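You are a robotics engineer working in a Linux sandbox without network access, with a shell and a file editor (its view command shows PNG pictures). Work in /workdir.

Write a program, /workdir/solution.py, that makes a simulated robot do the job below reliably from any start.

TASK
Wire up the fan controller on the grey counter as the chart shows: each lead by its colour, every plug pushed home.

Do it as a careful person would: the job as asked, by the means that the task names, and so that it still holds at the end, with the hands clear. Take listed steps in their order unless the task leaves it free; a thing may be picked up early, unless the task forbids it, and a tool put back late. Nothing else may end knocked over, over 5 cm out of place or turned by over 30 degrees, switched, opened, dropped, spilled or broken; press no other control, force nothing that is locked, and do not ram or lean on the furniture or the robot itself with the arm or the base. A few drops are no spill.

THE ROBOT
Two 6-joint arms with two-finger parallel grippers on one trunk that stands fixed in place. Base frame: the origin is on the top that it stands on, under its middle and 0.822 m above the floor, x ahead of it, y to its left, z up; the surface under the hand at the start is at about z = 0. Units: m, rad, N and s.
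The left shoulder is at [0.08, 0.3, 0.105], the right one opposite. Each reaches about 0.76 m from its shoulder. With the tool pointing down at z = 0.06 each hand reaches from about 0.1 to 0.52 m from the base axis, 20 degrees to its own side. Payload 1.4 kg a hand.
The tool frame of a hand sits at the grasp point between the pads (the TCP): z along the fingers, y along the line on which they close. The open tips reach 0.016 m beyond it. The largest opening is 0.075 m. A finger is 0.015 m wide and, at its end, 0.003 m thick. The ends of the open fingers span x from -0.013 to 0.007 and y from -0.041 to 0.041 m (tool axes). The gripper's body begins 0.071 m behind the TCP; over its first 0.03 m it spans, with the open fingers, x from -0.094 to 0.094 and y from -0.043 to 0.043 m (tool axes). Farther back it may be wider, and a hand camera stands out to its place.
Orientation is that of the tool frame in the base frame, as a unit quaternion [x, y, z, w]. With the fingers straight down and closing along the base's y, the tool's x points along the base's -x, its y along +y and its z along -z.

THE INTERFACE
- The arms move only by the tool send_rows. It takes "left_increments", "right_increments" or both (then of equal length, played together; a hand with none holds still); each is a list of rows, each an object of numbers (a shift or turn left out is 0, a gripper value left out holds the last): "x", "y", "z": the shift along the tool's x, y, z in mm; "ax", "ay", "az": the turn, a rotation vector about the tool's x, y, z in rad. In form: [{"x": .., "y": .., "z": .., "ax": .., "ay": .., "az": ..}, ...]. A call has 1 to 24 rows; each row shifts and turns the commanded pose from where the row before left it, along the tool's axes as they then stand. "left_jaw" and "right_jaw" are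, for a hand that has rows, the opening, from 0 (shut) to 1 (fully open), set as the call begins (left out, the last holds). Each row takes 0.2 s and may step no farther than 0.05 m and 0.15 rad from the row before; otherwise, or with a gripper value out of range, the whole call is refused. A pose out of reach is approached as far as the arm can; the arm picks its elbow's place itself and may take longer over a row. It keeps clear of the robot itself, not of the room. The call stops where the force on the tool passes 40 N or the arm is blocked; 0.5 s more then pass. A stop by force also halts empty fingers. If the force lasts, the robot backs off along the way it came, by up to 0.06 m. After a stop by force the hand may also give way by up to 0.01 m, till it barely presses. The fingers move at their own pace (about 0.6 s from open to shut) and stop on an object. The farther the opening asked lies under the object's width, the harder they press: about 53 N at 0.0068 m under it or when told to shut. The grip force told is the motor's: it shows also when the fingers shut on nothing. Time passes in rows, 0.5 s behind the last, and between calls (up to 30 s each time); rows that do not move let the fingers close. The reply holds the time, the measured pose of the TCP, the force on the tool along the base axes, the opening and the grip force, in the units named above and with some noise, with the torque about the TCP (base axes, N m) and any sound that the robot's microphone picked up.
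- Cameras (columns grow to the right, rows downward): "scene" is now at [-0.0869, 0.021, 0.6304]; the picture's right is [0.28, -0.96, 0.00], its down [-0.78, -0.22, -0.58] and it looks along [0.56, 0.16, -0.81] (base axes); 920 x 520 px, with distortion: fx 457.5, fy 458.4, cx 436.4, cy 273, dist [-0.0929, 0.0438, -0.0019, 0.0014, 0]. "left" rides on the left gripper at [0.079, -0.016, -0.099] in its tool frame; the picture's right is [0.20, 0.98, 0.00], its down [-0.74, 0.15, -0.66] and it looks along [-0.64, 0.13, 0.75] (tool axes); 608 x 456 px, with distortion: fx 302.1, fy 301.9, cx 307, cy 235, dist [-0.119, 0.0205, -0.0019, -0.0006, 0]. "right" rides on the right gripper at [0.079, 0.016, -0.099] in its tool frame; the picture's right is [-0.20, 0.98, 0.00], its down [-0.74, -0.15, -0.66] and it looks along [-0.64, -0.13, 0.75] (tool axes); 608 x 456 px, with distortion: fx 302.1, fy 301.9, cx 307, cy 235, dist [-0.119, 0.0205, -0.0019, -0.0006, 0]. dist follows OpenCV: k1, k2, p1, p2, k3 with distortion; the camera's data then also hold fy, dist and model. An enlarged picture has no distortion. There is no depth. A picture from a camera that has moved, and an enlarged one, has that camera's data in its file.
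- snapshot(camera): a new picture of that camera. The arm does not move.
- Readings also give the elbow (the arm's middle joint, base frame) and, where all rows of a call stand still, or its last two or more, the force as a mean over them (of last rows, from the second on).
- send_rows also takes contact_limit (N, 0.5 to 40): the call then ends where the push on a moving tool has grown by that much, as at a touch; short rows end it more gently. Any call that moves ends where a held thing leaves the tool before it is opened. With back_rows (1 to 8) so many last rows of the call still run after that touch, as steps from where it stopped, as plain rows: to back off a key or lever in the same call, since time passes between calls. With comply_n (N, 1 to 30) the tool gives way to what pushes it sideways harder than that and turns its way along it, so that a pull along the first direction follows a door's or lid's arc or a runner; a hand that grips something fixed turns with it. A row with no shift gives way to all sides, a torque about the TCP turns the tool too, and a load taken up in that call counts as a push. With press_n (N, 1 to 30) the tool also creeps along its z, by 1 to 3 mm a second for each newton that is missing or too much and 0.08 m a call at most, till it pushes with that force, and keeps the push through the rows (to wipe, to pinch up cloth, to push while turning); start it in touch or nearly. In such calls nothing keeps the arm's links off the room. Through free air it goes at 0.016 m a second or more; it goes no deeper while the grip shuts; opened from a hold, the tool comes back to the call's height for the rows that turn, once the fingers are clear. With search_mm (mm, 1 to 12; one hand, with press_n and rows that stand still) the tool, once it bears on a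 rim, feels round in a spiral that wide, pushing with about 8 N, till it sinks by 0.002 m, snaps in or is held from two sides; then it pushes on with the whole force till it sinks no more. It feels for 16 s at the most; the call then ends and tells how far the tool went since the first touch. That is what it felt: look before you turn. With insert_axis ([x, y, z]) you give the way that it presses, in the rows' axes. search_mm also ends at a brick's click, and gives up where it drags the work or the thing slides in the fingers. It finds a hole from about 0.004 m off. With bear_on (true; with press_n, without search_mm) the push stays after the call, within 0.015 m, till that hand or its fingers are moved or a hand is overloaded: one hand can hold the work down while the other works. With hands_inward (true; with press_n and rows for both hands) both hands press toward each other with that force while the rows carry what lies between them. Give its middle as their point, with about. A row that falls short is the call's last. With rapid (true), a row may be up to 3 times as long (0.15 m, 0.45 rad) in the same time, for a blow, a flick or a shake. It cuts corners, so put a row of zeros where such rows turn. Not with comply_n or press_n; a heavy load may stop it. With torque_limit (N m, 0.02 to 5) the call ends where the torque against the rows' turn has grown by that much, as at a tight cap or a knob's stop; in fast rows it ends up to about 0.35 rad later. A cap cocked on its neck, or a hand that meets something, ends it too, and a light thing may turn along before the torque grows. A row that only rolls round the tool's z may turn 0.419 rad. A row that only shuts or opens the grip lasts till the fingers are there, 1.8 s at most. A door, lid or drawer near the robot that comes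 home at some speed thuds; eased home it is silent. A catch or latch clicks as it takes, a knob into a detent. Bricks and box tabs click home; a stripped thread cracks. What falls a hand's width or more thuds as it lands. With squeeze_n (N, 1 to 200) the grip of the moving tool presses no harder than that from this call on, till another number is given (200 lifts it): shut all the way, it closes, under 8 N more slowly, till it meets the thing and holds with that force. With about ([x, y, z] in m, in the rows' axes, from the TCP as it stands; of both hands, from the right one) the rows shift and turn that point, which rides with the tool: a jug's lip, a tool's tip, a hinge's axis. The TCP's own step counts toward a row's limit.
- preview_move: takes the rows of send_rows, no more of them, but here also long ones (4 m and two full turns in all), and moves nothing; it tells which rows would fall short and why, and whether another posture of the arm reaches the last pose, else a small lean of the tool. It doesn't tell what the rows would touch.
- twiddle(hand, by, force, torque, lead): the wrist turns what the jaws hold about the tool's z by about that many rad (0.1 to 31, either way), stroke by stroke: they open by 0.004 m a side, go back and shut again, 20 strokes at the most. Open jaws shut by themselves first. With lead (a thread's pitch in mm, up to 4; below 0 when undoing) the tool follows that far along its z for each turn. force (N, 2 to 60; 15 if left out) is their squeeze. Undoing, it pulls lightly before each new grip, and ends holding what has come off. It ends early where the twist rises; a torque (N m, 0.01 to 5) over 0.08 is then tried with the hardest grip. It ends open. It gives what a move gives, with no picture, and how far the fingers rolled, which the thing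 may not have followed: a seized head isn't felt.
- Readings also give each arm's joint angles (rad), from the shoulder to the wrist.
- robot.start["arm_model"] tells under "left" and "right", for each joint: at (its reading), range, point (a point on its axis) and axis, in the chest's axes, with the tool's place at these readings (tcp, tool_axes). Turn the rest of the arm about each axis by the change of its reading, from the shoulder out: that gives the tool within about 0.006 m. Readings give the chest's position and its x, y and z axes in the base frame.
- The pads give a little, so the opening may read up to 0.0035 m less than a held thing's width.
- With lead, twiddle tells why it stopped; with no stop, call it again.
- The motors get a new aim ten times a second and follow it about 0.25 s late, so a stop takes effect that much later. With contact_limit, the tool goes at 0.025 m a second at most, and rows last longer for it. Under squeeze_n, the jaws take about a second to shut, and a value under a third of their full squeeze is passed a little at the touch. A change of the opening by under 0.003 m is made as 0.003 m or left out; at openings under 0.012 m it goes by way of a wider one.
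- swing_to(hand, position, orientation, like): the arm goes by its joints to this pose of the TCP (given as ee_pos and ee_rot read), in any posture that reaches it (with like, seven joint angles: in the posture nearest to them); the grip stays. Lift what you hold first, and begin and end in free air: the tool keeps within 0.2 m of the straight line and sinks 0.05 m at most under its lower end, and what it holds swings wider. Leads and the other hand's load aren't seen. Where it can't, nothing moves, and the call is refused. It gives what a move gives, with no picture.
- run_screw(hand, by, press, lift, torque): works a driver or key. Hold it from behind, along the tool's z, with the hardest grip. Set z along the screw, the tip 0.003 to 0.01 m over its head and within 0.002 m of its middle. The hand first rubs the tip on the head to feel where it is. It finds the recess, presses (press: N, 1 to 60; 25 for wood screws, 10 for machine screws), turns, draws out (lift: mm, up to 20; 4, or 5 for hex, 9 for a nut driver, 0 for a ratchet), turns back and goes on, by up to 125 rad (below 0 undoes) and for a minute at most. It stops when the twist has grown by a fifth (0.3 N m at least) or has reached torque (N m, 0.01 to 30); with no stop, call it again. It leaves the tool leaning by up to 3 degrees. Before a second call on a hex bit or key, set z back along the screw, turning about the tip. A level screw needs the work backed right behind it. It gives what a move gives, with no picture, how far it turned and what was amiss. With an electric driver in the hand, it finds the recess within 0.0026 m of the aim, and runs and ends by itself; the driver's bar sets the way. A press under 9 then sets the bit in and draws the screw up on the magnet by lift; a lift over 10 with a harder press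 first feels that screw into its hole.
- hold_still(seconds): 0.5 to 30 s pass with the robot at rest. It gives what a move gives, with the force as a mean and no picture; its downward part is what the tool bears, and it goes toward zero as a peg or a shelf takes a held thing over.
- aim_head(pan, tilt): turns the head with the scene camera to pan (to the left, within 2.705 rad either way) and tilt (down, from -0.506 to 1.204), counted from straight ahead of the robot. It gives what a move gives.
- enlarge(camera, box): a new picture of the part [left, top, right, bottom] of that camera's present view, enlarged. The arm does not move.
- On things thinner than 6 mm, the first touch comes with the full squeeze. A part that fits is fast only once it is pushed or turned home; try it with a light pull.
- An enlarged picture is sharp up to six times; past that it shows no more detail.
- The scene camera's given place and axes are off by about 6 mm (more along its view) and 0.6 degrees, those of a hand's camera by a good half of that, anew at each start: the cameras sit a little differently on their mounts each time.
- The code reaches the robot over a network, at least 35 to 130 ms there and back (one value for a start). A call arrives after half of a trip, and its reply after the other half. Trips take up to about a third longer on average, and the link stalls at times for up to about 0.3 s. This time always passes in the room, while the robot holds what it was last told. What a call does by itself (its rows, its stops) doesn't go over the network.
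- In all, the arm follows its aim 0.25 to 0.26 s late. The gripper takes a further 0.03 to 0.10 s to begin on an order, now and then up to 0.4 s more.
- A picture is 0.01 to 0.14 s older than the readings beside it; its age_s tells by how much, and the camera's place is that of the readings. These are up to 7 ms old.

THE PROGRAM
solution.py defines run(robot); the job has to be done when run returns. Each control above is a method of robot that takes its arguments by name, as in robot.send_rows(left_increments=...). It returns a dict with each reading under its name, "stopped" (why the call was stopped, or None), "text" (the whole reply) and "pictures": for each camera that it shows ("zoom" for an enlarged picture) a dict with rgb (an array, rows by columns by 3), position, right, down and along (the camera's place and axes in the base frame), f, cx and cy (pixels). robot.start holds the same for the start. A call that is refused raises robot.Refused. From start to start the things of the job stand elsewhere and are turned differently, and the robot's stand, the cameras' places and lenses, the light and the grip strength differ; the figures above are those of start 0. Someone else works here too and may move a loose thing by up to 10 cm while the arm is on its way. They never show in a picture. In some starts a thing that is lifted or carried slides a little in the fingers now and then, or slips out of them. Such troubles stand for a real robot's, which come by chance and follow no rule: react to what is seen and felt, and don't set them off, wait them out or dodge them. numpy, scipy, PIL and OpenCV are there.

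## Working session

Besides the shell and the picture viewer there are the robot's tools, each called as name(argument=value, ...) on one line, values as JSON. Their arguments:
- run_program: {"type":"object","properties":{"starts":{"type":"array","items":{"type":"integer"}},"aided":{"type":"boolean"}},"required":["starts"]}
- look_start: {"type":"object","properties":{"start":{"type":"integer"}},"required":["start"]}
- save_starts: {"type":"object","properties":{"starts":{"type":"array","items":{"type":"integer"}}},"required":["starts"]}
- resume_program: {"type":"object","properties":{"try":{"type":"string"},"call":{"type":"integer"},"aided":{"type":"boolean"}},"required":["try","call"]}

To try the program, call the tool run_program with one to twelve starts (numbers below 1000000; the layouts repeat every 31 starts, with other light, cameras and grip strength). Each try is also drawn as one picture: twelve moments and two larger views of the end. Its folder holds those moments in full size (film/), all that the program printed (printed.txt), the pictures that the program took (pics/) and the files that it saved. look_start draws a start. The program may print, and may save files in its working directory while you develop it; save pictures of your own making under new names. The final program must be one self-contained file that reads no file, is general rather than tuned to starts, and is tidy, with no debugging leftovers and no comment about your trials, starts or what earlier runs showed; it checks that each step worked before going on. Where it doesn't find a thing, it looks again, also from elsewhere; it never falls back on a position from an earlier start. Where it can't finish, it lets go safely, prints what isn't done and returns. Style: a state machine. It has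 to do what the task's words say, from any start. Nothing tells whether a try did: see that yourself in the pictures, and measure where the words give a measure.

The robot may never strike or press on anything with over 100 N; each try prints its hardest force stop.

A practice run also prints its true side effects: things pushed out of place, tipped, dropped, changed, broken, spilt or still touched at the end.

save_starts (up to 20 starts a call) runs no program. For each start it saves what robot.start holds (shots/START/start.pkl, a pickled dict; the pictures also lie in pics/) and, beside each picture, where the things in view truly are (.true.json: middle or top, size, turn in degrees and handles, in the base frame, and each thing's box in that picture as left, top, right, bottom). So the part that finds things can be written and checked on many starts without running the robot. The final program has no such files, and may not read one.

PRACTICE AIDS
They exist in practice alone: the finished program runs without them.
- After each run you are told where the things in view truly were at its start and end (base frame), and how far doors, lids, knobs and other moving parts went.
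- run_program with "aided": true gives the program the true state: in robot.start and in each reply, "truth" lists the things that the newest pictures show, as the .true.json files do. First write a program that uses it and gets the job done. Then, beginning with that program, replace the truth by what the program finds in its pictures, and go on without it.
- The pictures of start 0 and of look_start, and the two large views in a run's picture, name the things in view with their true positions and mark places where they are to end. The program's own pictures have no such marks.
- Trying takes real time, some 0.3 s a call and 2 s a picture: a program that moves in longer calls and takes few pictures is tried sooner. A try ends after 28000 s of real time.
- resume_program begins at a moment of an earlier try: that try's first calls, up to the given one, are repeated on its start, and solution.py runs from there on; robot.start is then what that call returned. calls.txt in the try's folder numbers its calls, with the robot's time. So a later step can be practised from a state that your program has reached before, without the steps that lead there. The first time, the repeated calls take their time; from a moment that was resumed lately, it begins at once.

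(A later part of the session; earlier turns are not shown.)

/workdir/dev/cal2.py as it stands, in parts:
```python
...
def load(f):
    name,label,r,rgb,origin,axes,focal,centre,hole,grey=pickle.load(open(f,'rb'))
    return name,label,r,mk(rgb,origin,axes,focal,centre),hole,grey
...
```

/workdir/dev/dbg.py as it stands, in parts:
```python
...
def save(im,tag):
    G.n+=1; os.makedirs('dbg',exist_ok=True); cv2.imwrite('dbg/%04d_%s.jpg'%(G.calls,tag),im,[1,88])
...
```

```bash
cd /workdir; sed -n 260,440p dev/parts/50_job.py
```

```text
        other = self.twin(plug)
        far = self.socket.startswith("controller") and norm(other.centre - self.counter.socket(self.socket)) > 0.22
        clinging = self.planner == self.spread_plans
        return self.counter.in_the_open(other) and (far and not clinging or norm(other.centre - plug.centre) > 0.11)

    def spread_plans(self, plug):
        """Ways to open a lead out: one plug is laid well away from the other, which can then go to the present socket."""
        socket, other, poses = self.counter.socket(self.socket), self.twin(plug), []
        for cost, rest, spring in self.resting_poses(plug):
            apart, span = norm(rest.centre - other.centre), norm(rest.centre - socket)
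            depth = self.counter.to_panel(rest.centre)[0]
            if 0.14 < apart < 0.3 and 0.13 < span < 0.38 and depth < -0.09:
                poses.append((cost + 5 * (max(0.18 - apart, 0) + max(span - 0.33, 0) + max(depth + 0.11, 0)), rest, spring))
        return self.lay_plans(plug, sorted(poses, key=lambda pose: pose[0]))

    def clearing_plans(self, plug):
        """Ways for the right hand to lay a plug in the open on its own side."""
        poses = [(cost, rest) for cost, rest, _ in self.resting_poses(plug)
                 if np.all(self.counter.to_panel(rest.centre)[:2] < [-0.085, -0.22])]
        for cost, rest in poses:
            grips = [Grip("right", tilt, 0, flipped) for tilt, flipped in product(LAY_TILTS, (False, True))]
            if plans := [Plan(cost + effort, plug, grip, rest) for grip in grips
                         if self.awkwardness(rest, grip) < 0.05 and (effort := self.effort(plug, grip)) < np.inf]:
                return plans
        return []

    def tug_plans(self, plug):
        """Ways to draw a plug into the open by its cable; an unseen one is taken to be far from the seated end."""
        counter, options = self.counter, []
        clutter = counter.clutter([colour for colour in PIN_LENGTH if colour != self.colour])
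        for cable in counter.cable(self.colour):
            behind = (plug.centre - cable.centre) @ plug.axis if plug else 1
            away = (norm(cable.centre - plug.centre + 0.03 * plug.axis) if plug
                    else max(0.3 - norm(cable.centre - counter.socket(self.other_end)), 0) / 2)
            if behind > 0.026 and away < 0.13:
                cost = 7 * away + 0.5 * ramp(clutter(cable.centre[None])[0], 0.02, 0.008)
                options += [(cost + self.effort(cable, grip := Grip(hand, tilt, 0, flipped)), cable, grip)
                            for hand, tilt, flipped in product(SIDE, LAY_TILTS[:3], (False, True))]
        for effort, cable, grip in sorted(options, key=lambda option: option[0])[:4]:
            part = plug or cable
            poses = [pose for pose in self.resting_poses(part) if norm(pose[1].centre - part.centre) > 0.07]
            if effort < np.inf and (plan := self.lay_plan(part, grip, poses, cable)):
                return [replace(plan, cost=plan.cost + effort + 0.5)]
        return []

    def hoist_plans(self, plug):
        """Ways to take the lead by the middle of its cable, clear of the other leads; it comes down clear of the cases."""
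        counter = self.counter
        clutter = counter.clutter([colour for colour in PIN_LENGTH if colour != self.colour])
        middles = [(15 * (0.23 - length) + 2 * ramp(clutter(cable.centre[None])[0], 0.025, 0.005), cable)
                   for cable in counter.cable(self.colour) if 0.11 < (length := self.shorter_end(cable)) < 0.26]
        forth = max(counter.to_panel(plug.centre)[0] - 0.07, 0) * counter.axes[:, 0]
        return [Plan(cost + effort + self.awkwardness(rest, grip), cable, grip, rest)
                for cost, cable in middles for rest in [Cable(cable.centre - forth, cable.axis)]
                for hand, tilt, flipped in product(SIDE, LAY_TILTS, (False, True))
                if (effort := self.effort(cable, grip := Grip(hand, tilt, 0, flipped)) + abs(tilt)) < np.inf]

    def shorter_end(self, cable):
        """How far a piece of the lead's cable is from its nearer plug."""
        return min(norm(cable.centre - plug.centre) for plug in self.plugs[:2])

    def lookout(self, point):
        """The arm and posture whose camera looks at this point from near and along the rows, high over the leads."""
        options = []
        for arm, turn, tilt, back, aside in product(self.arms.values(), np.linspace(-1.8, 1.8, 9), np.linspace(-0.6, 0.9, 5),
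                                                    np.arange(-0.1, 0.4, 0.05), np.linspace(-0.12, 0.12, 5)):
            place = point + [-back, aside, LOOKOUT_HEIGHT]
            axes = tool_axes(bearing(shoulder(arm.hand) - place) + turn, tilt)
            if (joints := inverse(arm.hand, place, axes, 0.05)) is not None:
                sight = point - place - axes @ arm.lens.origin
                off_middle = norm(arm.lens.axes @ axes.T @ unit(sight) - [0, -0.15, 1])
                crowding = ramp(self.counter.clearance(place, axes), 0.04, 0.02) + ramp(joints[2], 2.3, 2.6)
                options.append((norm(sight[:2]) + abs(sight[0]) + max(off_middle, 0.2) + crowding, arm, joints))
        return min(options, key=lambda option: option[0])[1:]

    def find_plugs(self):
        """The loose plugs of the present lead in the scene picture."""
        counter = self.counter
        self.plugs = counter.loose_plugs(self.colour, counter.view, counter.colour_map(self.colour), counter.grey)
        return self.plugs

    def tries_at(self, plug):
        """How often a plug was tried for at this place."""
        return sum(norm(centre - plug.centre) < 0.015 for centre, _ in self.tries)

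    def choose(self, planner, plugs):
        """Gets ready for the cheapest plan that the planner has for these plugs; the state that begins it, or None."""
        options = [(plan.cost + (15 * max(0.8 - plug.score, 0) if plug else 0), plan)
                   for plug in plugs for plan in planner(plug)]
        if not options:
            return None
        self.planner, self.plan = planner, min(options, key=lambda option: option[0])[1]
        self.tries.append((self.plan.plug.centre, self.plan.grip))
        self.use(self.arms[self.plan.grip.hand])
        self.held, self.turnings, self.stalls, self.approaches, self.sweeps = None, 0, 0, 0, 0
        return self.tug if isinstance(self.plan.plug, Cable) else self.pick

    # ---- looking with the hand camera

    def sight_plug(self, expected, width, *ranges):
        """The loose plug that is expected; it is sought within these ranges of place, heading and depth in turn."""
        view = self.arm.look_at(expected.centre, width)
        mask, found = view.colour_map(self.colour, self.arm.grey, True), []
        for reach, turn, depth in ranges:
            found.append(Plug(*fit_loose_plug(view, mask, self.colour, expected.centre, expected.axis, reach, turn, depth)))
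            if found[-1].score > 0.82:
                break
        return max(found, key=lambda plug: plug.score)

    def sight_held(self, usual, doubt, width=180):
        """Fits the plug in the fingers in a close picture, which it returns."""
        arm = self.arm
        if not arm.holds_plug():
            raise Setback("the plug has left the fingers")
        view = arm.look(held_pose(usual[None] - [0.004, 0, 0, 0, 0, 0])[0][0], width)
        mask = view.colour_map(self.colour, arm.grey, True)
        fit = fit_held_plug(view, mask, self.colour, usual, doubt)
        if fit[1] < (self.held.score - 0.12 if self.held else 0.8):
            other = fit_held_plug(view, mask, self.colour, usual, DOUBT_SLIPPED)
            fit = other if other[1] > max(fit[1] + 0.12, 0.72) else fit
        if fit[1] > max(0.55, self.held.score - 0.3 if doubt is DOUBT_FIRM else 0):
            self.held = Held(self.colour, *fit)
        elif doubt is not DOUBT_FIRM:
            raise Setback("the plug is not properly in the fingers")
        return view

    def sight_socket(self, doubt, width=180):
        """Fits the held plug and the socket's ring, whose face also tells the true vertical; False if the ring is hidden."""
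        view = self.sight_held(self.held.pose, DOUBT_FIRM, width)
        arm, held = self.arm, self.held
        hidden = np.zeros(view.rgb.shape[:2], np.uint8)
        corners = np.hstack(ridge_points(view, held.front[None], held.axis[None], held.pose[5:], (0, BODY)))[0]
        cv2.fillConvexPoly(hidden, cv2.convexHull(corners.astype(np.int32)), 1)
        view, hidden = arm.in_base(view, self.axes), cv2.dilate(hidden, np.ones((7, 7))) > 0
        fit = fit_ring(view, self.ring, self.ring_radius, doubt, hidden, arm.grey)
        if fit[2] < 0.55 and doubt is not RING_SOUGHT and self.depth < -0.002:
            other = fit_ring(view, self.ring, self.ring_radius, RING_ASTRAY, hidden, arm.grey)
            fit = other if other[2] > max(fit[2] + 0.15, 0.5) else fit
        ring, up, score = fit
        if seen := score > (0.5 if doubt is RING_SOUGHT else 0.3):
            righting = turn_between(up, UP)
            self.ring, self.level = arm.place + righting @ (ring - arm.place), righting @ self.level
        return seen

    def gauge_ring(self):
        """Corrects the ring's distance from the camera while the pin's tip rests on it."""
        scale = np.clip(1 + self.depth / (self.camera - self.ring)[2], 0.95, 1.05)
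        self.ring, self.ring_radius = self.camera + scale * (self.ring - self.camera), scale * self.ring_radius

    @property
    def axes(self):
        """The tool's true axes."""
        return self.level @ self.arm.axes

    @property
    def camera(self):
        return self.arm.place + self.axes @ self.arm.lens.origin

    @property
    def to_hole(self):
        """The way from the pin's tip to the middle of the socket's face."""
        return self.ring - self.arm.place - self.axes @ self.held.tip

    @property
    def depth(self):
        return self.to_hole[2]

    @property
    def miss(self):
        return norm(self.to_hole[:2])

    @property
    def sunk(self):
        """How deep the pin looks to be in the hole and how far beside it, whatever their distances from the camera."""
        axis, sight = self.axes @ self.held.axis, self.ring - self.camera
        along, _, aside = np.linalg.solve(np.column_stack([axis, sight, unit(np.cross(axis, sight))]), self.to_hole)
        return -along, abs(aside)

    @property
    def way_in(self):
        """Straight down; after a jam a little to and fro in the one direction that the camera judges less well."""
```

```bash
cd /workdir; sed -n 440,595p dev/parts/50_job.py
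```

```text
        """Straight down; after a jam a little to and fro in the one direction that the camera judges less well."""
        return unit(0.07 * (0, 0, 1, -1)[self.jams % 4] * direction(bearing(self.axes[:, 0])) - UP)

    @property
    def lean(self):
        """How far the pin points from its way in."""
        return norm(self.axes @ self.held.axis - self.way_in)

    # ---- states

    def prepare(self):
        for arm in self.arms.values():
            arm.calibrate()
            self.park(arm)
        for pan, tilt in ((0.28, 0.98), (0.2, 0.9), (0.36, 1.04)):
            self.counter.aim(pan, tilt)
            if self.counter.find_devices():
                return self.survey
        print("The controller and its devices were not found.")
        return None

    def survey(self):
        """Sees which plugs are in their sockets, chooses the next empty one and finds a plug for it."""
        counter = self.counter
        if self.setbacks >= MOST_SETBACKS:
            return self.finish
        for arm in self.arms.values():
            self.park(arm)
        counter.photograph()
        if not counter.seated and (state := self.untangle()):
            return state
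        if self.clearings:
            return self.clear_away
        for name in [name for name in counter.seated if counter.looks_empty(name)]:
            print(f"The plug in {name} has come out.")
            del counter.seated[name]
        self.raised = [name for name in counter.seated if counter.looks_raised(name)]
        ends = [(colour, socket, other) for colour, *pair in WIRING for socket, other in (pair, pair[::-1])]
        for self.colour, self.socket, self.other_end in ends:
            if self.socket in self.raised and self.reseatings[self.socket] < 3:
                return self.reseat
        empty = [end for end in ends if end[1] not in counter.seated and self.attempts[end[0]] < MOST_ATTEMPTS]
        if not empty:
            return self.finish
        self.colour, self.socket, self.other_end = min(empty, key=lambda entry: self.attempts[entry[0]] // (MOST_ATTEMPTS // 2))
        self.attempts[self.colour] += 1
        self.grips = self.seating_grips()
        plugs = [plug for plug in self.find_plugs() if self.tries_at(plug) < 4]
        if self.other_end not in counter.seated and len(plugs) > 1 and self.attempts[self.colour] < 7:
            pair = plugs[:2]
            if state := self.choose(self.plans, filter(self.leaves_well, pair)) or self.choose(self.spread_plans, pair):
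                return state
        return self.choose(self.plans, plugs) or self.search

    def untangle(self):
        """Gets ready to hoist a lead that lies under one that is to be wired after it; else None."""
        colours = [colour for colour, *_ in WIRING]
        for index, (self.colour, self.socket, self.other_end) in reversed(list(enumerate(WIRING))):
            if self.hoistings[self.colour] < 6 and self.counter.covered(self.colour, colours[index + 1:]):
                rear = sorted(self.find_plugs()[:2], key=lambda plug: plug.centre[0])[-1:]
                if state := self.choose(self.hoist_plans, rear):
                    self.hoistings[self.colour] += 1
                    return state
        return None

    def clear_away(self):
        """Takes the plugs that lie behind the controller's right end into the open, before arches hang over them."""
        for self.colour, self.socket, self.other_end in WIRING[2:]:
            for plug in sorted(self.find_plugs()[:2], key=lambda plug: plug.centre[0]):
                x, y, _ = self.counter.to_panel(plug.centre)
                if plug.score > 0.72 and x > 0.04 and -0.32 < y < 0 and (state := self.choose(self.clearing_plans, [plug])):
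                    self.clearings -= 1
                    return state
        self.clearings = 0
        self.tries.clear()
        return self.survey

    def search(self):
        """Looks for the plug with the hand cameras, from above and behind the cases; else it is drawn out by its cable."""
        counter = self.counter
        stations = counter.to_base([(0.11, 0.17, 0), (0.11, 0, 0), (0.11, -0.24, 0), (-0.1, 0.22, 0), (-0.1, -0.15, 0)])
        doubtful = []
        for station in sorted(stations, key=lambda station: norm(station - counter.socket(self.socket))):
            arm, posture = self.lookout(station)
            self.use(arm)
            if not arm.follow([at_height(arm.hand, arm.posture, LOOKOUT_HEIGHT + 0.02), posture]):
                raise Setback("the arm was stopped on its way")
            view = arm.look_round()
            grey = arm.grey * np.median(view.rgb) / arm.grey.mean()
            plugs = [plug for plug in counter.loose_plugs(self.colour, view, view.colour_map(self.colour, grey), grey)
                     if self.tries_at(plug) < 3]
            if state := self.choose(self.plans, [plug for plug in plugs if plug.score > 0.8]):
                return state
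            doubtful += plugs
        self.attempts[self.colour] += 1
        if state := self.choose(self.tug_plans, [None]) or self.choose(self.plans, doubtful):
            return state
        raise Setback("no plug is seen where a hand can take it")

    def pick(self):
        """Comes down over the plug in steps, looking each time, and takes it near its rear end."""
        arm, planned, grip = self.arm, self.plan.plug, self.plan.grip
        expected = Plug(arm.own_place(planned.centre), planned.axis)
        place, axes = expected.grasp(grip)
        self.travel(place - 0.05 * axes[:, 2], axes, opening=PICK_OPENING)
        plug = self.sight_plug(expected, 400, (0.024, 0.6, 0.005), (0.06, np.pi, 0.01))
        shift = plug.centre - expected.centre
        found = Plug(planned.centre + shift * (norm(shift) > 0.018), plug.axis)
        awkward = self.awkwardness(found, grip) > self.awkwardness(planned, grip) + 0.3
        if plug.score > 0.63 and planned.score < 1 and (awkward or plug.axis @ planned.axis < 0.95):
            first_try = self.tries.pop()
            if state := self.choose(self.planner, [found]):
                return state
            self.tries.append(first_try)
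        if norm(shift) > 0.018 and self.awkwardness(found, grip) == np.inf:
            raise Setback("the plug is not where the hand can take it")
        for height, width in ((0.022, 220), (0.012, 200), (0.012, 200), (0.012, 200)):
            if plug.score < 0.63:
                raise Setback("the plug is not where it was")
            place = self.hover(plug, grip, height)
            if height < 0.02:
                arm.lower(place - 0.004 * UP)
            seen = self.sight_plug(plug, width, (0.012, 0.3, 0.003), (0.025, 0.6, 0.008))
            plug = seen if seen.score > 0.6 or height > 0.02 else plug
            if height < 0.02:
                error = plug.grasp(grip)[0] - arm.place
                if error[2] > -0.0035 and abs(error @ plug.axis) < 0.0035 and norm(error[:2]) < 0.006:
                    break
                if -0.013 < error[2] < -0.0035:
                    arm.grip(2 * PICK_OPENING)  # wipes aside what lies under a finger
                arm.shift(0.014 * UP)
        else:
            raise Setback("the fingers do not get down round the plug")
        arm.grip(0, squeeze_n=FIRM_GRIP)
        if not arm.holds_plug():
            raise Setback("the fingers missed the plug")
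        if norm(offset := plug.centre - planned.centre) < 0.03:
            arm.offsets.append((planned.centre, offset))
        arm.rise(0.04)
        if self.plan.rest:
            return self.lay_down
        self.sight_held(np.array([REACH - 0.001, -0.004, 0, np.pi / 2 - grip.tilt - plug.dip, 0, 0]), DOUBT_TAKEN)
        return self.stand

    def tug(self):
        """Takes the lead by its cable."""
        arm, planned, grip = self.arm, self.plan.plug, self.plan.grip
        cable = Cable(arm.own_place(planned.centre), planned.axis)
        place, axes = cable.grasp(grip)
        self.travel(place - 0.05 * axes[:, 2], axes, opening=PICK_OPENING)
        for height, reach in ((0.022, 0.04), (0.012, 0.018)):
            view = arm.look_at(cable.centre, 300)
            mask = view.colour_map(self.colour, arm.grey * np.median(view.rgb) / arm.grey.mean())
            if pieces := [(centre, axis) for centre, axis in find_cable(view, mask, cable.centre, reach)
                          if abs(axis @ cable.axis) > 0.8]:
                centre, axis = min(pieces, key=lambda piece: norm(piece[0] - cable.centre))
```

```bash
cd /workdir; cat runs/077_start268/printed.txt | head -40; ls runs/077_start268/film; python - <<'E'
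from PIL import Image, ImageDraw
import json
ids=[474,479,488,504,507,512,518,525,543,551,559,564]
W=400
im=Image.new('RGB',(W*4,W*3))
for i,n in enumerate(ids):
    p=Image.open(f'runs/077_start268/pics/{n:03d}_zoom.png').convert('RGB'); p.thumbnail((W,W))
    d=ImageDraw.Draw(p); d.text((3,3),str(n),fill=(255,0,255))
    im.paste(p,((i%4)*W,(i//4)*W))
    j=json.load(open(f'runs/077_start268/pics/{n:03d}_zoom.json')); print(n,{k:j[k] for k in j if k in('position','camera','call','time')})
im.save('view/m0.png')
E
```

```text
white lead, controller ALARM: the fingers missed the plug
white lead, controller ALARM: the plug is not where the hand can take it
white lead, controller ALARM: the plug is not where the hand can take it
white lead, controller ALARM: the hand cannot get to the lead
white lead, controller ALARM: the hand cannot get to the lead
white lead, controller ALARM: the plug is not where the hand can take it
white lead, controller ALARM: the plug is not where the hand can take it
white lead, controller ALARM: the plug is not where the hand can take it
green lead, controller MEAT: the plug is not where it was
green lead, controller MEAT: the plug is not where it was
green lead, controller MEAT: the plug is not where it was
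green lead, controller MEAT: the plug is not where it was
green lead, hub MEAT: the plug is not where it was
green lead, hub MEAT: the plug is not where it was
green lead, hub MEAT: the plug is not where it was
green lead, hub MEAT: the plug is not where it was
green lead, hub MEAT: the plug is not where it was
yellow lead, controller PIT: the plug is not where it was
yellow lead, controller PIT: the plug is not where it was
yellow lead, controller PIT: the plug is not where it was
yellow lead, controller PIT: the plug is not where it was
yellow lead, controller PIT: the plug is not where it was
yellow lead, controller PIT: the plug is not where it was
yellow lead, controller PIT: the plug is not where it was
yellow lead, controller PIT: the plug is not where it was
yellow lead, controller PIT: the plug is not where it was
yellow lead, controller PIT: the plug is not where it was
yellow lead, controller PIT: the plug is not where it was
yellow lead, controller PIT: the plug is not where it was
yellow lead, controller PIT: the plug is not where it was
yellow lead, controller PIT: the plug is not where it was
white lead, controller ALARM: the plug is not where the hand can take it
white lead, controller ALARM: the plug is not where it was
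white lead, controller ALARM: the plug is not where the hand can take it
white lead, controller ALARM: the plug is not where it was
white lead, controller ALARM: the plug is not where the hand can take it
white lead, controller ALARM: the hand cannot get to the lead
white lead, controller ALARM: the fingers missed the plug
green lead, hub MEAT: the plug is not where it was
green lead, hub MEAT: the plug is not where it was
00_0s.png
01_79s.png
02_194s.png
03_383s.png
04_741s.png
05_1022s.png
06_1561s.png
07_2134s.png
08_2784s.png
09_3259s.png
10_3802s.png
11_4249s.png
474 {'position': [0.4033, 0.1342, 0.1164]}
479 {'position': [0.4008, 0.1348, 0.1127]}
488 {'position': [0.4039, 0.134, 0.1107]}
504 {'position': [0.1044, -0.104, 0.1604]}
507 {'position': [0.1006, -0.1251, 0.1337]}
512 {'position': [0.0938, -0.1211, 0.1294]}
518 {'position': [0.0935, -0.118, 0.1296]}
525 {'position': [0.0952, -0.1157, 0.1236]}
543 {'position': [0.3851, 0.2137, 0.305]}
551 {'position': [0.2267, -0.0031, 0.3032]}
559 {'position': [0.406, 0.2861, 0.3052]}
564 {'position': [0.3536, 0.3413, 0.302]}
```

View /workdir/view/m0.png

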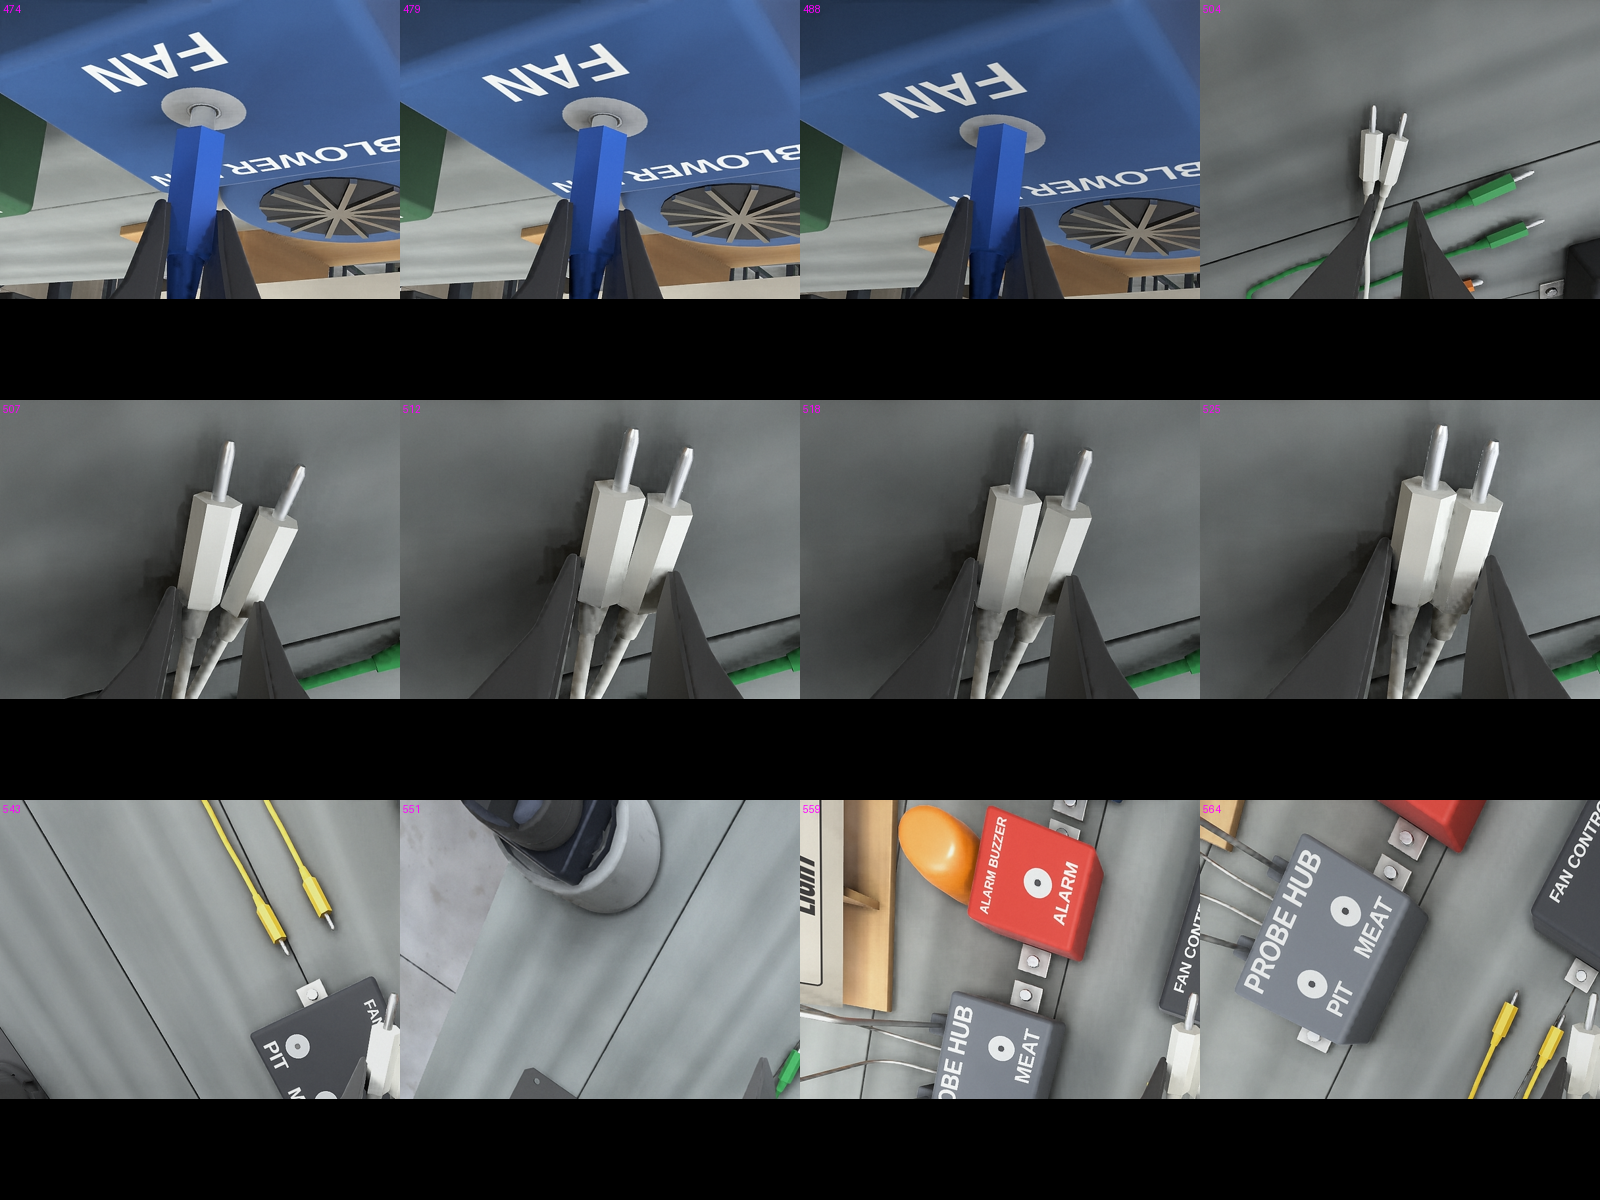

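View /workdir/runs/077_start268/film.png

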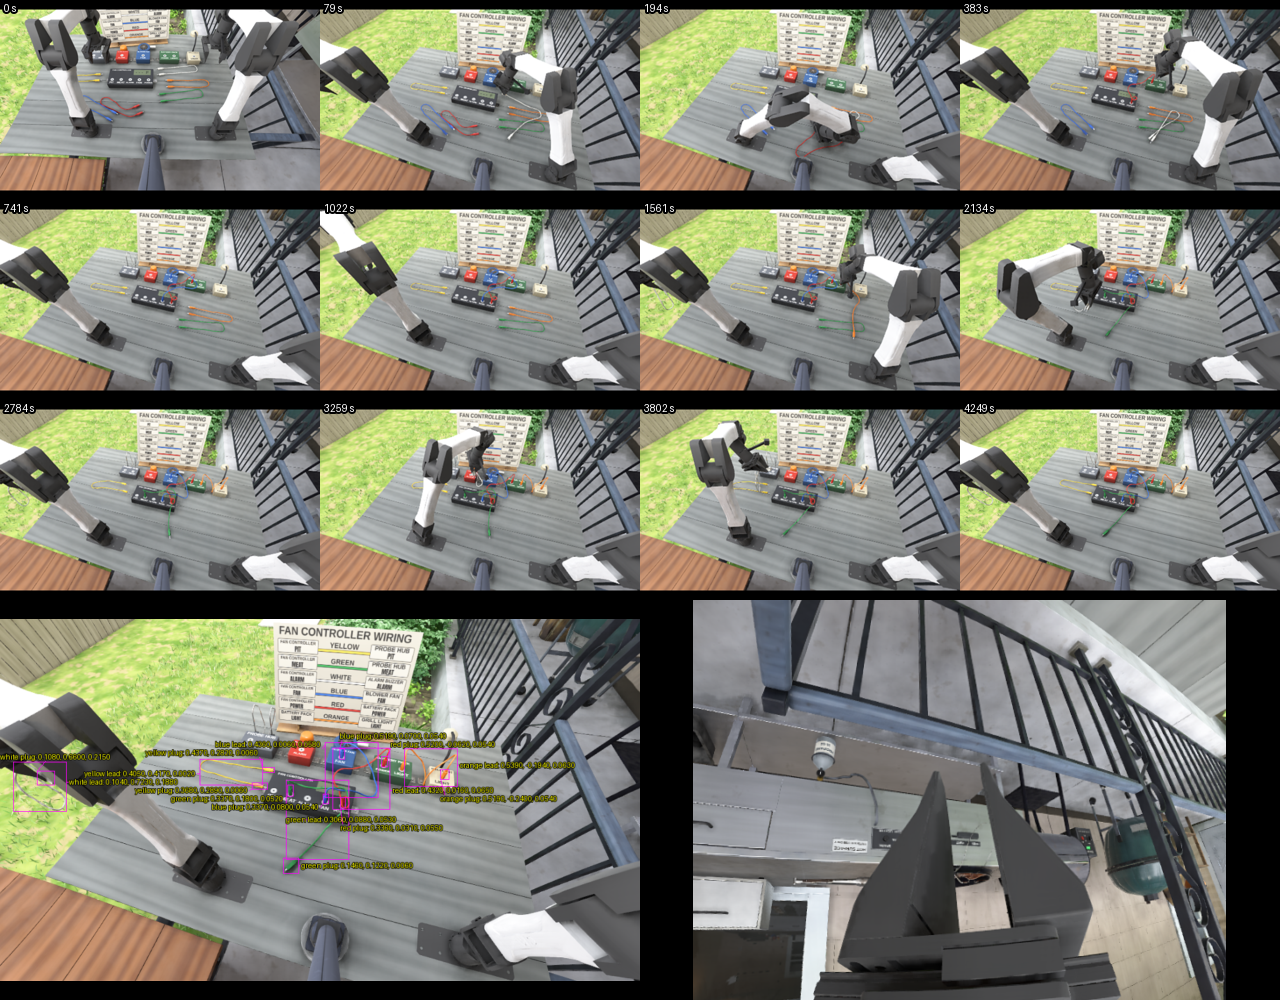

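```bash
cd /workdir; cat dev/parts/00_head.py; cat dev/parts/30_arm.py
```

```text
"""Wires the fan controller: each plug is picked up, stood upright in the fingers and pushed into its socket."""
import re
from contextlib import suppress
from dataclasses import dataclass, replace
from itertools import combinations, pairwise, permutations, product

import cv2
import numpy as np
from numpy.linalg import norm
from scipy.spatial.transform import Rotation

# The chart, in an order that takes the upper leads first and keeps finished arches of cable behind the working arm.
WIRING = [("red", "controller POWER", "battery POWER"), ("blue", "controller FAN", "blower FAN"),
          ("white", "controller ALARM", "buzzer ALARM"), ("orange", "battery LIGHT", "grill LIGHT"),
          ("green", "controller MEAT", "hub MEAT"), ("yellow", "controller PIT", "hub PIT")]

# The leads: hue range in degrees, and the measures of their plugs.
HUES = {"red": (-14, 12), "orange": (17, 35), "yellow": (39, 76), "green": (115, 160), "blue": (205, 240)}
PIN_LENGTH = {"yellow": 0.014, "green": 0.014, "white": 0.014, "blue": 0.0095, "red": 0.0095, "orange": 0.0095}
PIN_RADIUS = {"yellow": 0.00175, "green": 0.00175, "white": 0.00175, "blue": 0.00275, "red": 0.00275, "orange": 0.00275}
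TAPER, TIP_SHARE = 0.0019, 0.55  # the length of a pin's tapered end, and what is left of its radius there
BODY, RADIUS, CORNER_RADIUS, CHAMFER = 0.028, 0.0056, 0.006, 0.00065
BOOT = [(-0.029, 0.0039), (-0.037, 0.0029)]  # two places along the boot, from the body's front, and its radii there
CABLE_RADIUS = 0.002
LEAD_LENGTH = 0.53  # from tip to tip
TETHER = 0.35  # how far from its seated end a lead's free plug may be taken

# The screwed-down devices, measured from the controller's middle socket: sockets (x, y), blocks (x0, x1, y0, y1, top).
RING_RADIUS, TOP = 0.0095, 0.040
SOCKETS = {
    "controller PIT": (0, 0.1), "controller MEAT": (0, 0.05), "controller ALARM": (0, 0),
    "controller FAN": (0, -0.05), "controller POWER": (0, -0.1),
    "hub PIT": (0.1825, 0.249), "hub MEAT": (0.1825, 0.193), "buzzer ALARM": (0.1825, 0.0705),
    "blower FAN": (0.1825, -0.0595), "battery POWER": (0.1825, -0.1915), "battery LIGHT": (0.1825, -0.2475),
    "grill LIGHT": (0.1825, -0.369)}
CASES = np.array([(-0.034, 0.075, -0.124, 0.124, TOP), (0.149, 0.222, 0.162, 0.279, TOP),
                  (0.149, 0.222, 0.033, 0.107, TOP), (0.149, 0.222, -0.099, -0.018, TOP),
                  (0.149, 0.222, -0.278, -0.160, TOP), (0.149, 0.222, -0.405, -0.331, TOP)])
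TABS = np.array([(0.008, 0.032, -0.146, 0.146, 0.005), (0.173, 0.198, -0.427, 0.301, 0.005)])
BACKDROP = np.array([(0.230, 0.290, 0.239, 0.259, 0.135), (0.230, 0.290, 0.183, 0.203, 0.135),  # probes
                     (0.222, 0.262, 0.048, 0.092, 0.07), (0.222, 0.295, -0.138, -0.020, 0.045),  # beacon, blower
                     (0.220, 0.290, -0.379, -0.359, 0.14), (0.265, 0.325, -0.397, -0.341, 0.135),  # lamp
                     (0.285, 0.400, -0.300, 0.220, 0.50)])  # chart

# The robot: links, joint ranges, and what stands on the counter (base frame).
SIDE = {"left": 1, "right": -1}
UPPER_ARM, FOREARM, FOREARM_BEND, WRIST, HAND = 0.264, 0.2522, 0.2403, 0.074, np.array([0.044, 0.0, 0.166])
JOINT_LOW = np.array([-2.58, -1.535, 0.55, -1.535, -1.535, -2.059])
JOINT_HIGH = np.array([2.58, 2.059, 3.054, 1.535, 1.535, 2.059])
WRIST_STIFFNESS = np.array([13.0, 11.0, 9.0])
JOINT_LAG = np.array([2.0, 5.0, 4.0, 9.0, 9.0, 8.0]) / 1000  # how far friction leaves a joint behind its command
PARK = {"left": np.array([1.45, 0.25, 1.1, 1.3, 0.0, 0.0]), "right": np.array([-0.9, -0.2, 1.5, 1.4, 0.0, 0.0])}
ROBOT_FEET = np.array([(0.0, 0.125, 0.24, 0.36, 0.165), (0.0, 0.125, -0.36, -0.24, 0.165),
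                       (0.02, 0.10, 0.20, 0.40, 0.02), (0.02, 0.10, -0.40, -0.20, 0.02),
                       (-0.10, 0.07, -0.07, 0.07, 0.70)])

# The hand (tool frame): edges of an open finger, balls (x, y, z, radius) that fill a finger and the rest.
FINGER_EDGES = np.array([
    [[0.0045, 0.0373, 0.0158], [-0.0036, 0.0373, 0.0159]], [[-0.0033, 0.0373, 0.0164], [-0.0134, 0.0375, 0.0061]],
    [[0.0072, 0.0368, 0.0152], [0.0070, 0.0387, -0.0199]], [[0.0072, 0.0402, 0.0144], [0.0069, 0.0442, -0.0069]]])
FINGER_ENDS = np.array(list(product((-0.013, 0.007), (-0.012, 0.012), (0.016,))))  # their corners round a plug
FINGER_BALLS = np.vstack([[(0.001, 0.002, 0.011, 0.004), (0.001, 0.004, -0.020, 0.006), (-0.003, 0.012, -0.050, 0.012)],
                          np.linspace((-0.012, 0.002, 0.001, 0.004), (-0.086, 0.008, -0.068, 0.006), 7)])
HAND_BALLS = np.array([(x, y, -0.092, 0.02) for x in (-0.074, -0.044, -0.012) for y in (-0.023, 0.023)]
                      + [(-0.044, 0, -0.13, 0.04), (-0.044, 0, -0.18, 0.04), (0.04, 0, -0.11, 0.02),
                         (0.088, -0.012, -0.11, 0.02), (0.088, 0.012, -0.11, 0.02)])
PINCH = np.array([0.001, 0.0, 0.011])  # where the pads hold a plug
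REACH = 0.0215  # how far the plug's body is to stand out from there
FULL_OPENING, WIDE_OPENING, PICK_OPENING = 0.075, 0.028, 0.020
LIGHT_GRIP, CABLE_GRIP, FIRM_GRIP = 6, 20, 200
LOOKOUT_HEIGHT = 0.18
TOUCH_FORCE, ENTRY_FORCE, HOME_FORCE, GREATEST_FORCE = 4.5, 11, 15, 27
PICK_ANGLES = np.radians([35, 46, 57, 66, 76, 88])  # between the fingers and a plug as it is taken
PICK_TILT = 0.6  # tilted farther, the fingers' backs meet the counter
PICK_ROLLS, LAY_TILTS = (0, 0.25, -0.25), np.radians([0, 15, -15, 30, -30])
INSERT_TILTS = np.radians(np.arange(11, 37, 3))
STEEPEST_TILT, EASY_LEAN, GREATEST_LEAN = np.radians([40, 34, 60])
PIVOT = np.array([-0.005, 0.0, 0.011])  # about where the rear end of its body lies, on which it turns in a light grip
GREATEST_SWING, PART_SWING, LAST_LEAN = np.radians([48, 35, 15])  # a longer swing is made in parts, lest it overshoot
WALL_SLIDE = 0.003  # how far the tip is drawn up the wall in a swing

# How far off a held plug may be from the expected reach, offset, side, angle and slew.
DOUBT_TAKEN = np.array([0.005, 0.004, 0.001, 0.18, 0.025])
DOUBT_FIRM = np.array([0.0007, 0.0007, 0.001, 0.03, 0.025])
DOUBT_SLIPPED = np.array([0.007, 0.005, 0.001, 0.60, 0.025])

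# How far off a socket's ring may be from where it is expected: across the view, along it and in lean.
RING_SOUGHT, RING_ASTRAY = (0.026, 0.015, 0.14), (0.009, 0.015, 0.14)
RING_NEARED, RING_KNOWN = (0.007, 0.006, 0.04), (0.007, 0.002, 0.012)

MOST_ATTEMPTS = 28  # at one lead; after half of them the other leads go first
MOST_SETBACKS = 150
UP = np.array([0.0, 0.0, 1.0])


class Setback(Exception):
    """A step did not work; the job goes on from a fresh look."""


def unit(vectors):
    return vectors / np.maximum(norm(vectors, axis=-1, keepdims=True), 1e-12)


def ramp(values, zero, one):
    return np.clip((values - zero) / (one - zero), 0, 1)


def wrap(angle):
    return (angle + np.pi) % (2 * np.pi) - np.pi


def lattice(*values):
    """Every combination of these values, one to a row."""
    return np.stack(np.meshgrid(*values), axis=-1).reshape(-1, len(values))


def bearing(vector):
    return np.arctan2(vector[1], vector[0])


def direction(heading, rise=0.0):
    return np.stack([np.cos(heading) * np.cos(rise), np.sin(heading) * np.cos(rise), np.sin(rise) + 0 * heading], axis=-1)


# --------------------------------------------------------------------------- the arms

def enlarge(robot, camera, box):
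    reply = robot.enlarge(camera=camera, box=[int(round(edge)) for edge in box])
    return View.of(reply["pictures"]["zoom"])


def close_up(robot, camera, lens, point, width):
    """An enlargement round a point, that many of the camera's pixels wide."""
    size = np.array(lens.rgb.shape[1::-1], float)
    half = size * min(width / size[0], 1) / 2
    middle = np.clip(lens.project(point), half, size - half)
    return enlarge(robot, camera, [*(middle - half), *(middle + half)])


def mosaic(robot, camera, low, high):
    """The part of a camera's view between two corners, taken in four enlargements."""
    size = (high - low) * 0.51
    return stitch([enlarge(robot, camera, [*corner, *(corner + size)]) for corner in product(*zip(low, high - size))])


class Arm:
    """One arm: its readings, the pose that it was last told, and its hand camera."""

    def __init__(self, robot, hand):
        self.robot, self.hand = robot, hand
        self.heard = ""
        self.read(robot.start)
        self.told = self.place, self.axes
        picture = robot.start["pictures"][hand]
        lens = View.of(picture)
        self.lens = View(lens.rgb, (lens.origin - self.place) @ self.axes, lens.axes @ self.axes, lens.focal, lens.centre)
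        self.grey = None
        self.offsets = []  # places as the scene camera gave them, and how far off this hand found them
        self.parked = False

    def read(self, reply):
        hand, side = self.hand, SIDE[self.hand]
        self.place = np.array(reply[hand + "_ee_pos"], float)
        self.axes = Rotation.from_quat(reply[hand + "_ee_rot"]).as_matrix()
        self.force = np.array(reply[hand + "_wrist_force"], float)
        self.opening = reply[hand + "_gripper_width"]
        self.angles = angles = list(reply[hand + "_joint angles"])
        self.joints = np.array([-side * angles[0], angles[1], angles[3], angles[4],
                                -side * (angles[5] - np.pi / 2), -side * angles[6]])
        self.stopped = reply.get("stopped")
        self.heard += "".join(line for line in reply.get("text", "").splitlines() if line.startswith("heard"))

    @property
    def posture(self):
        """The joint angles that the arm was last told."""
        joints = inverse(self.hand, *self.told, -0.5)
        return self.joints if joints is None else joints

    def play(self, poses, step, rest=0, opening=None, **options):
        """Leads the tool along straight lines through poses; False if it was stopped or fell short."""
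        if opening is not None:
            options[self.hand + "_jaw"] = opening / FULL_OPENING
        path = [self.told]
        for place, axes in poses:
            start, start_axes = path[-1]
            turn = Rotation.from_matrix(start_axes.T @ axes).as_rotvec()
            count = int(np.ceil(max(norm(place - start) / step, norm(turn) / 0.14)))
            path += [(start + (place - start) * part, start_axes @ Rotation.from_rotvec(turn * part).as_matrix())
                     for part in np.arange(1, count + 1) / max(count, 1)]
        path += path[-1:] * rest
        return all(self.send(path[first:first + 25], options) for first in range(0, len(path) - 1, 24))

    def send(self, path, options):
        rows = [dict(zip(("x", "y", "z", "ax", "ay", "az"), map(float, [
            *(end[0] - start[0]) @ start[1] * 1000, *Rotation.from_matrix(start[1].T @ end[1]).as_rotvec()])))
                for start, end in zip(path, path[1:])]
        reply = self.robot.send_rows(**{self.hand + "_increments": rows}, **options)
        self.read(reply)
        self.told, self.parked = path[-1], False
        if "out of reach" in reply["text"]:
            self.told = self.place, self.axes
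            return False
        if self.stopped:
            named = re.search(r"stopped in row (\d+)", reply["text"])
            row = max(int(named[1]), 1) if named else len(rows)
            (start, _), (end, axes) = path[row - 1:row + 1]
            line = unit(end - start)
            self.told = end + line * (line @ (self.place - end)), axes
        return not self.stopped

    def shift(self, offset, turn=np.eye(3), step=0.02, **options):
        """Shifts and turns the told pose (base axes)."""
        return self.play([(self.told[0] + offset, turn @ self.told[1])], step, **options)

    def rise(self, height, step=0.01):
        """Lifts the tool; the hand swings outward where the wrist could not follow otherwise."""
        return self.follow([at_height(self.hand, self.posture, self.told[0][2] + height)], step)

    def where(self, point):
        """Where the readings put a point of the tool."""
        return self.place + self.axes @ point

    def steer(self, point, goal, turn=np.eye(3), step=0.004):
        """Takes a point of the tool from where the readings put it to a goal."""
        return self.shift(goal - self.place - turn @ self.axes @ point, turn, step, rest=1)

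    def lower(self, place):
        """Lowers the tool toward a place in short steps; False if it comes to bear on something."""
        resting, way = self.force[2], place - self.place
        count = int(np.ceil(norm(way) / 0.004))
        for _ in range(count):
            if not self.shift(way / count) or self.force[2] - resting > TOUCH_FORCE:
                return False
        return True

    def grip(self, opening, **options):
        self.play([], 1, rest=4, opening=opening, **options)

    def follow(self, postures, step=0.03, **options):
        """Goes through postures along straight lines of the joints."""
        poses = []
        for start, end in zip([self.posture, *postures], postures):
            for count in range(1, 200):
                leg = [forward(self.hand, start + (end - start) * part / count) for part in range(count + 1)]
                if all(norm(a[0] - b[0]) < step and np.trace(a[1].T @ b[1]) > 1 + 2 * np.cos(0.13)
                       for a, b in zip(leg, leg[1:])):
                    break
            poses += leg[1:]
        return self.play(poses, step, **options)

    def align(self, posture):
        """Goes by the joints to a posture close by, which makes the told pose exact again after any stop."""
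        place, axes = forward(self.hand, posture)
        with suppress(self.robot.Refused):
            self.read(self.robot.swing_to(hand=self.hand, position=place.tolist(), like=self.angles,
                                          orientation=Rotation.from_matrix(axes).as_quat().tolist()))
            self.told = place, axes

    def solve(self, place, axes):
        joints = inverse(self.hand, place, axes, -0.05)
        if joints is None:
            raise Setback("the place is out of reach")
        return joints

    def settle(self, offset, turn=np.eye(3)):
        """Shifts and turns the tool finely: each joint arrives as if the hand sank, so that it always lags alike."""
        place, axes = self.told[0] + offset, turn @ self.told[1]
        joints = self.solve(place, axes)
        rising = self.solve(place + 0.006 * UP, axes) - joints
        run_up = np.where(rising < -1e-6, -1, 1) * np.maximum(abs(rising), 2.5 * JOINT_LAG)
        return self.follow([joints + run_up, joints], step=0.004, rest=2)

    def bear(self, place, axes, point, force):
        """Goes toward a pose with the soft wrist braced for a downward push of a point of the tool."""
        joints = self.solve(place, axes)
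        joints[3:] -= force * jacobian(self.hand, joints, point)[2, 3:] / WRIST_STIFFNESS
        return self.follow([joints], step=0.003, rest=1)

    def own_place(self, place):
        """Where this arm's readings will put a place that the scene camera gave."""
        weights = [1 / (0.05 ** 2 + norm(place - seen) ** 2) for seen, _ in self.offsets]
        return place + sum(weight * offset for weight, (_, offset) in zip(weights, self.offsets)) / (5 + sum(weights))

    def holds_plug(self):
        return 0.0075 < self.opening < 0.0135

    def look(self, point, width):
        """A close-up of a point, both in the tool frame."""
        view = close_up(self.robot, self.hand, self.lens, point, width)
        return View(view.rgb, self.lens.origin, self.lens.axes, view.focal, view.centre)

    def in_base(self, view, axes):
        return View(view.rgb, self.place + axes @ view.origin, view.axes @ axes.T, view.focal, view.centre)

    def look_at(self, point, width):
        return self.in_base(self.look((point - self.place) @ self.axes, width), self.axes)

    def look_round(self):
        """All that the hand camera sees, in the base frame."""
        view = mosaic(self.robot, self.hand, np.zeros(2), np.array(self.lens.rgb.shape[1::-1]))
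        return self.in_base(View(view.rgb, self.lens.origin, self.lens.axes, view.focal, view.centre), self.axes)

    def calibrate(self):
        """Finds the hand camera's true place and the counter's colour in it, over three backgrounds."""
        side, views, greys = SIDE[self.hand], [], []
        for x, y in ((0.30, 0.28), (0.27, 0.26), (0.24, 0.24), (0.27, 0.20), (0.30, 0.16)):
            place, axes = np.array([x, y * side, 0.13]), tool_axes(-side * 1.9, 0.15)
            self.follow([self.solve(place, axes)], opening=FULL_OPENING)
            views.append(self.look(PINCH, 270))
            greys.append(np.median(views[-1].rgb[:150].reshape(-1, 3), axis=0))
            if len(views) >= 2:
                origin, score = fit_hand_camera(views)
                if score > 0.55:
                    self.lens.origin = origin
                    break
        self.grey = np.median(greys, axis=0)


class Stroke:
    """A straight push of a pin's tip in steps of two millimetres, from a start that the arm may already be under."""

    def __init__(self, arm, tip, gap, under=0.0):
        self.arm, self.tip, self.travel = arm, tip, under + gap - 0.001
        self.start, self.axes, self.resting = arm.told[0] + under * UP, arm.told[1], arm.force[2]
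        self.force, self.touched, arm.heard = 0, False, ""

    @property
    def snapped(self):
        return "snap" in self.arm.heard

    def advance(self, steps, limit):
        """Goes on by that many steps at most; True if the force has reached its limit. A snap lowers the limit."""
        for _ in range(steps):
            self.travel += 0.002
            self.arm.bear(self.start - self.travel * UP, self.axes, self.tip, (self.force + 3) * self.touched)
            self.force = self.arm.force[2] - self.resting
            self.touched |= self.force > TOUCH_FORCE
            if self.arm.stopped or self.force > min(limit, HOME_FORCE if self.snapped else limit):
                return True
        return False

    def ease(self):
        """Takes the load off and leaves the pin where it is."""
        for _ in range(4):
            self.travel -= max(0.0005 * self.force, 0.001)
            self.arm.bear(self.start - self.travel * UP, self.axes, self.tip, 0)
            self.force = self.arm.force[2] - self.resting
            if self.force < 1.5:
                break
```

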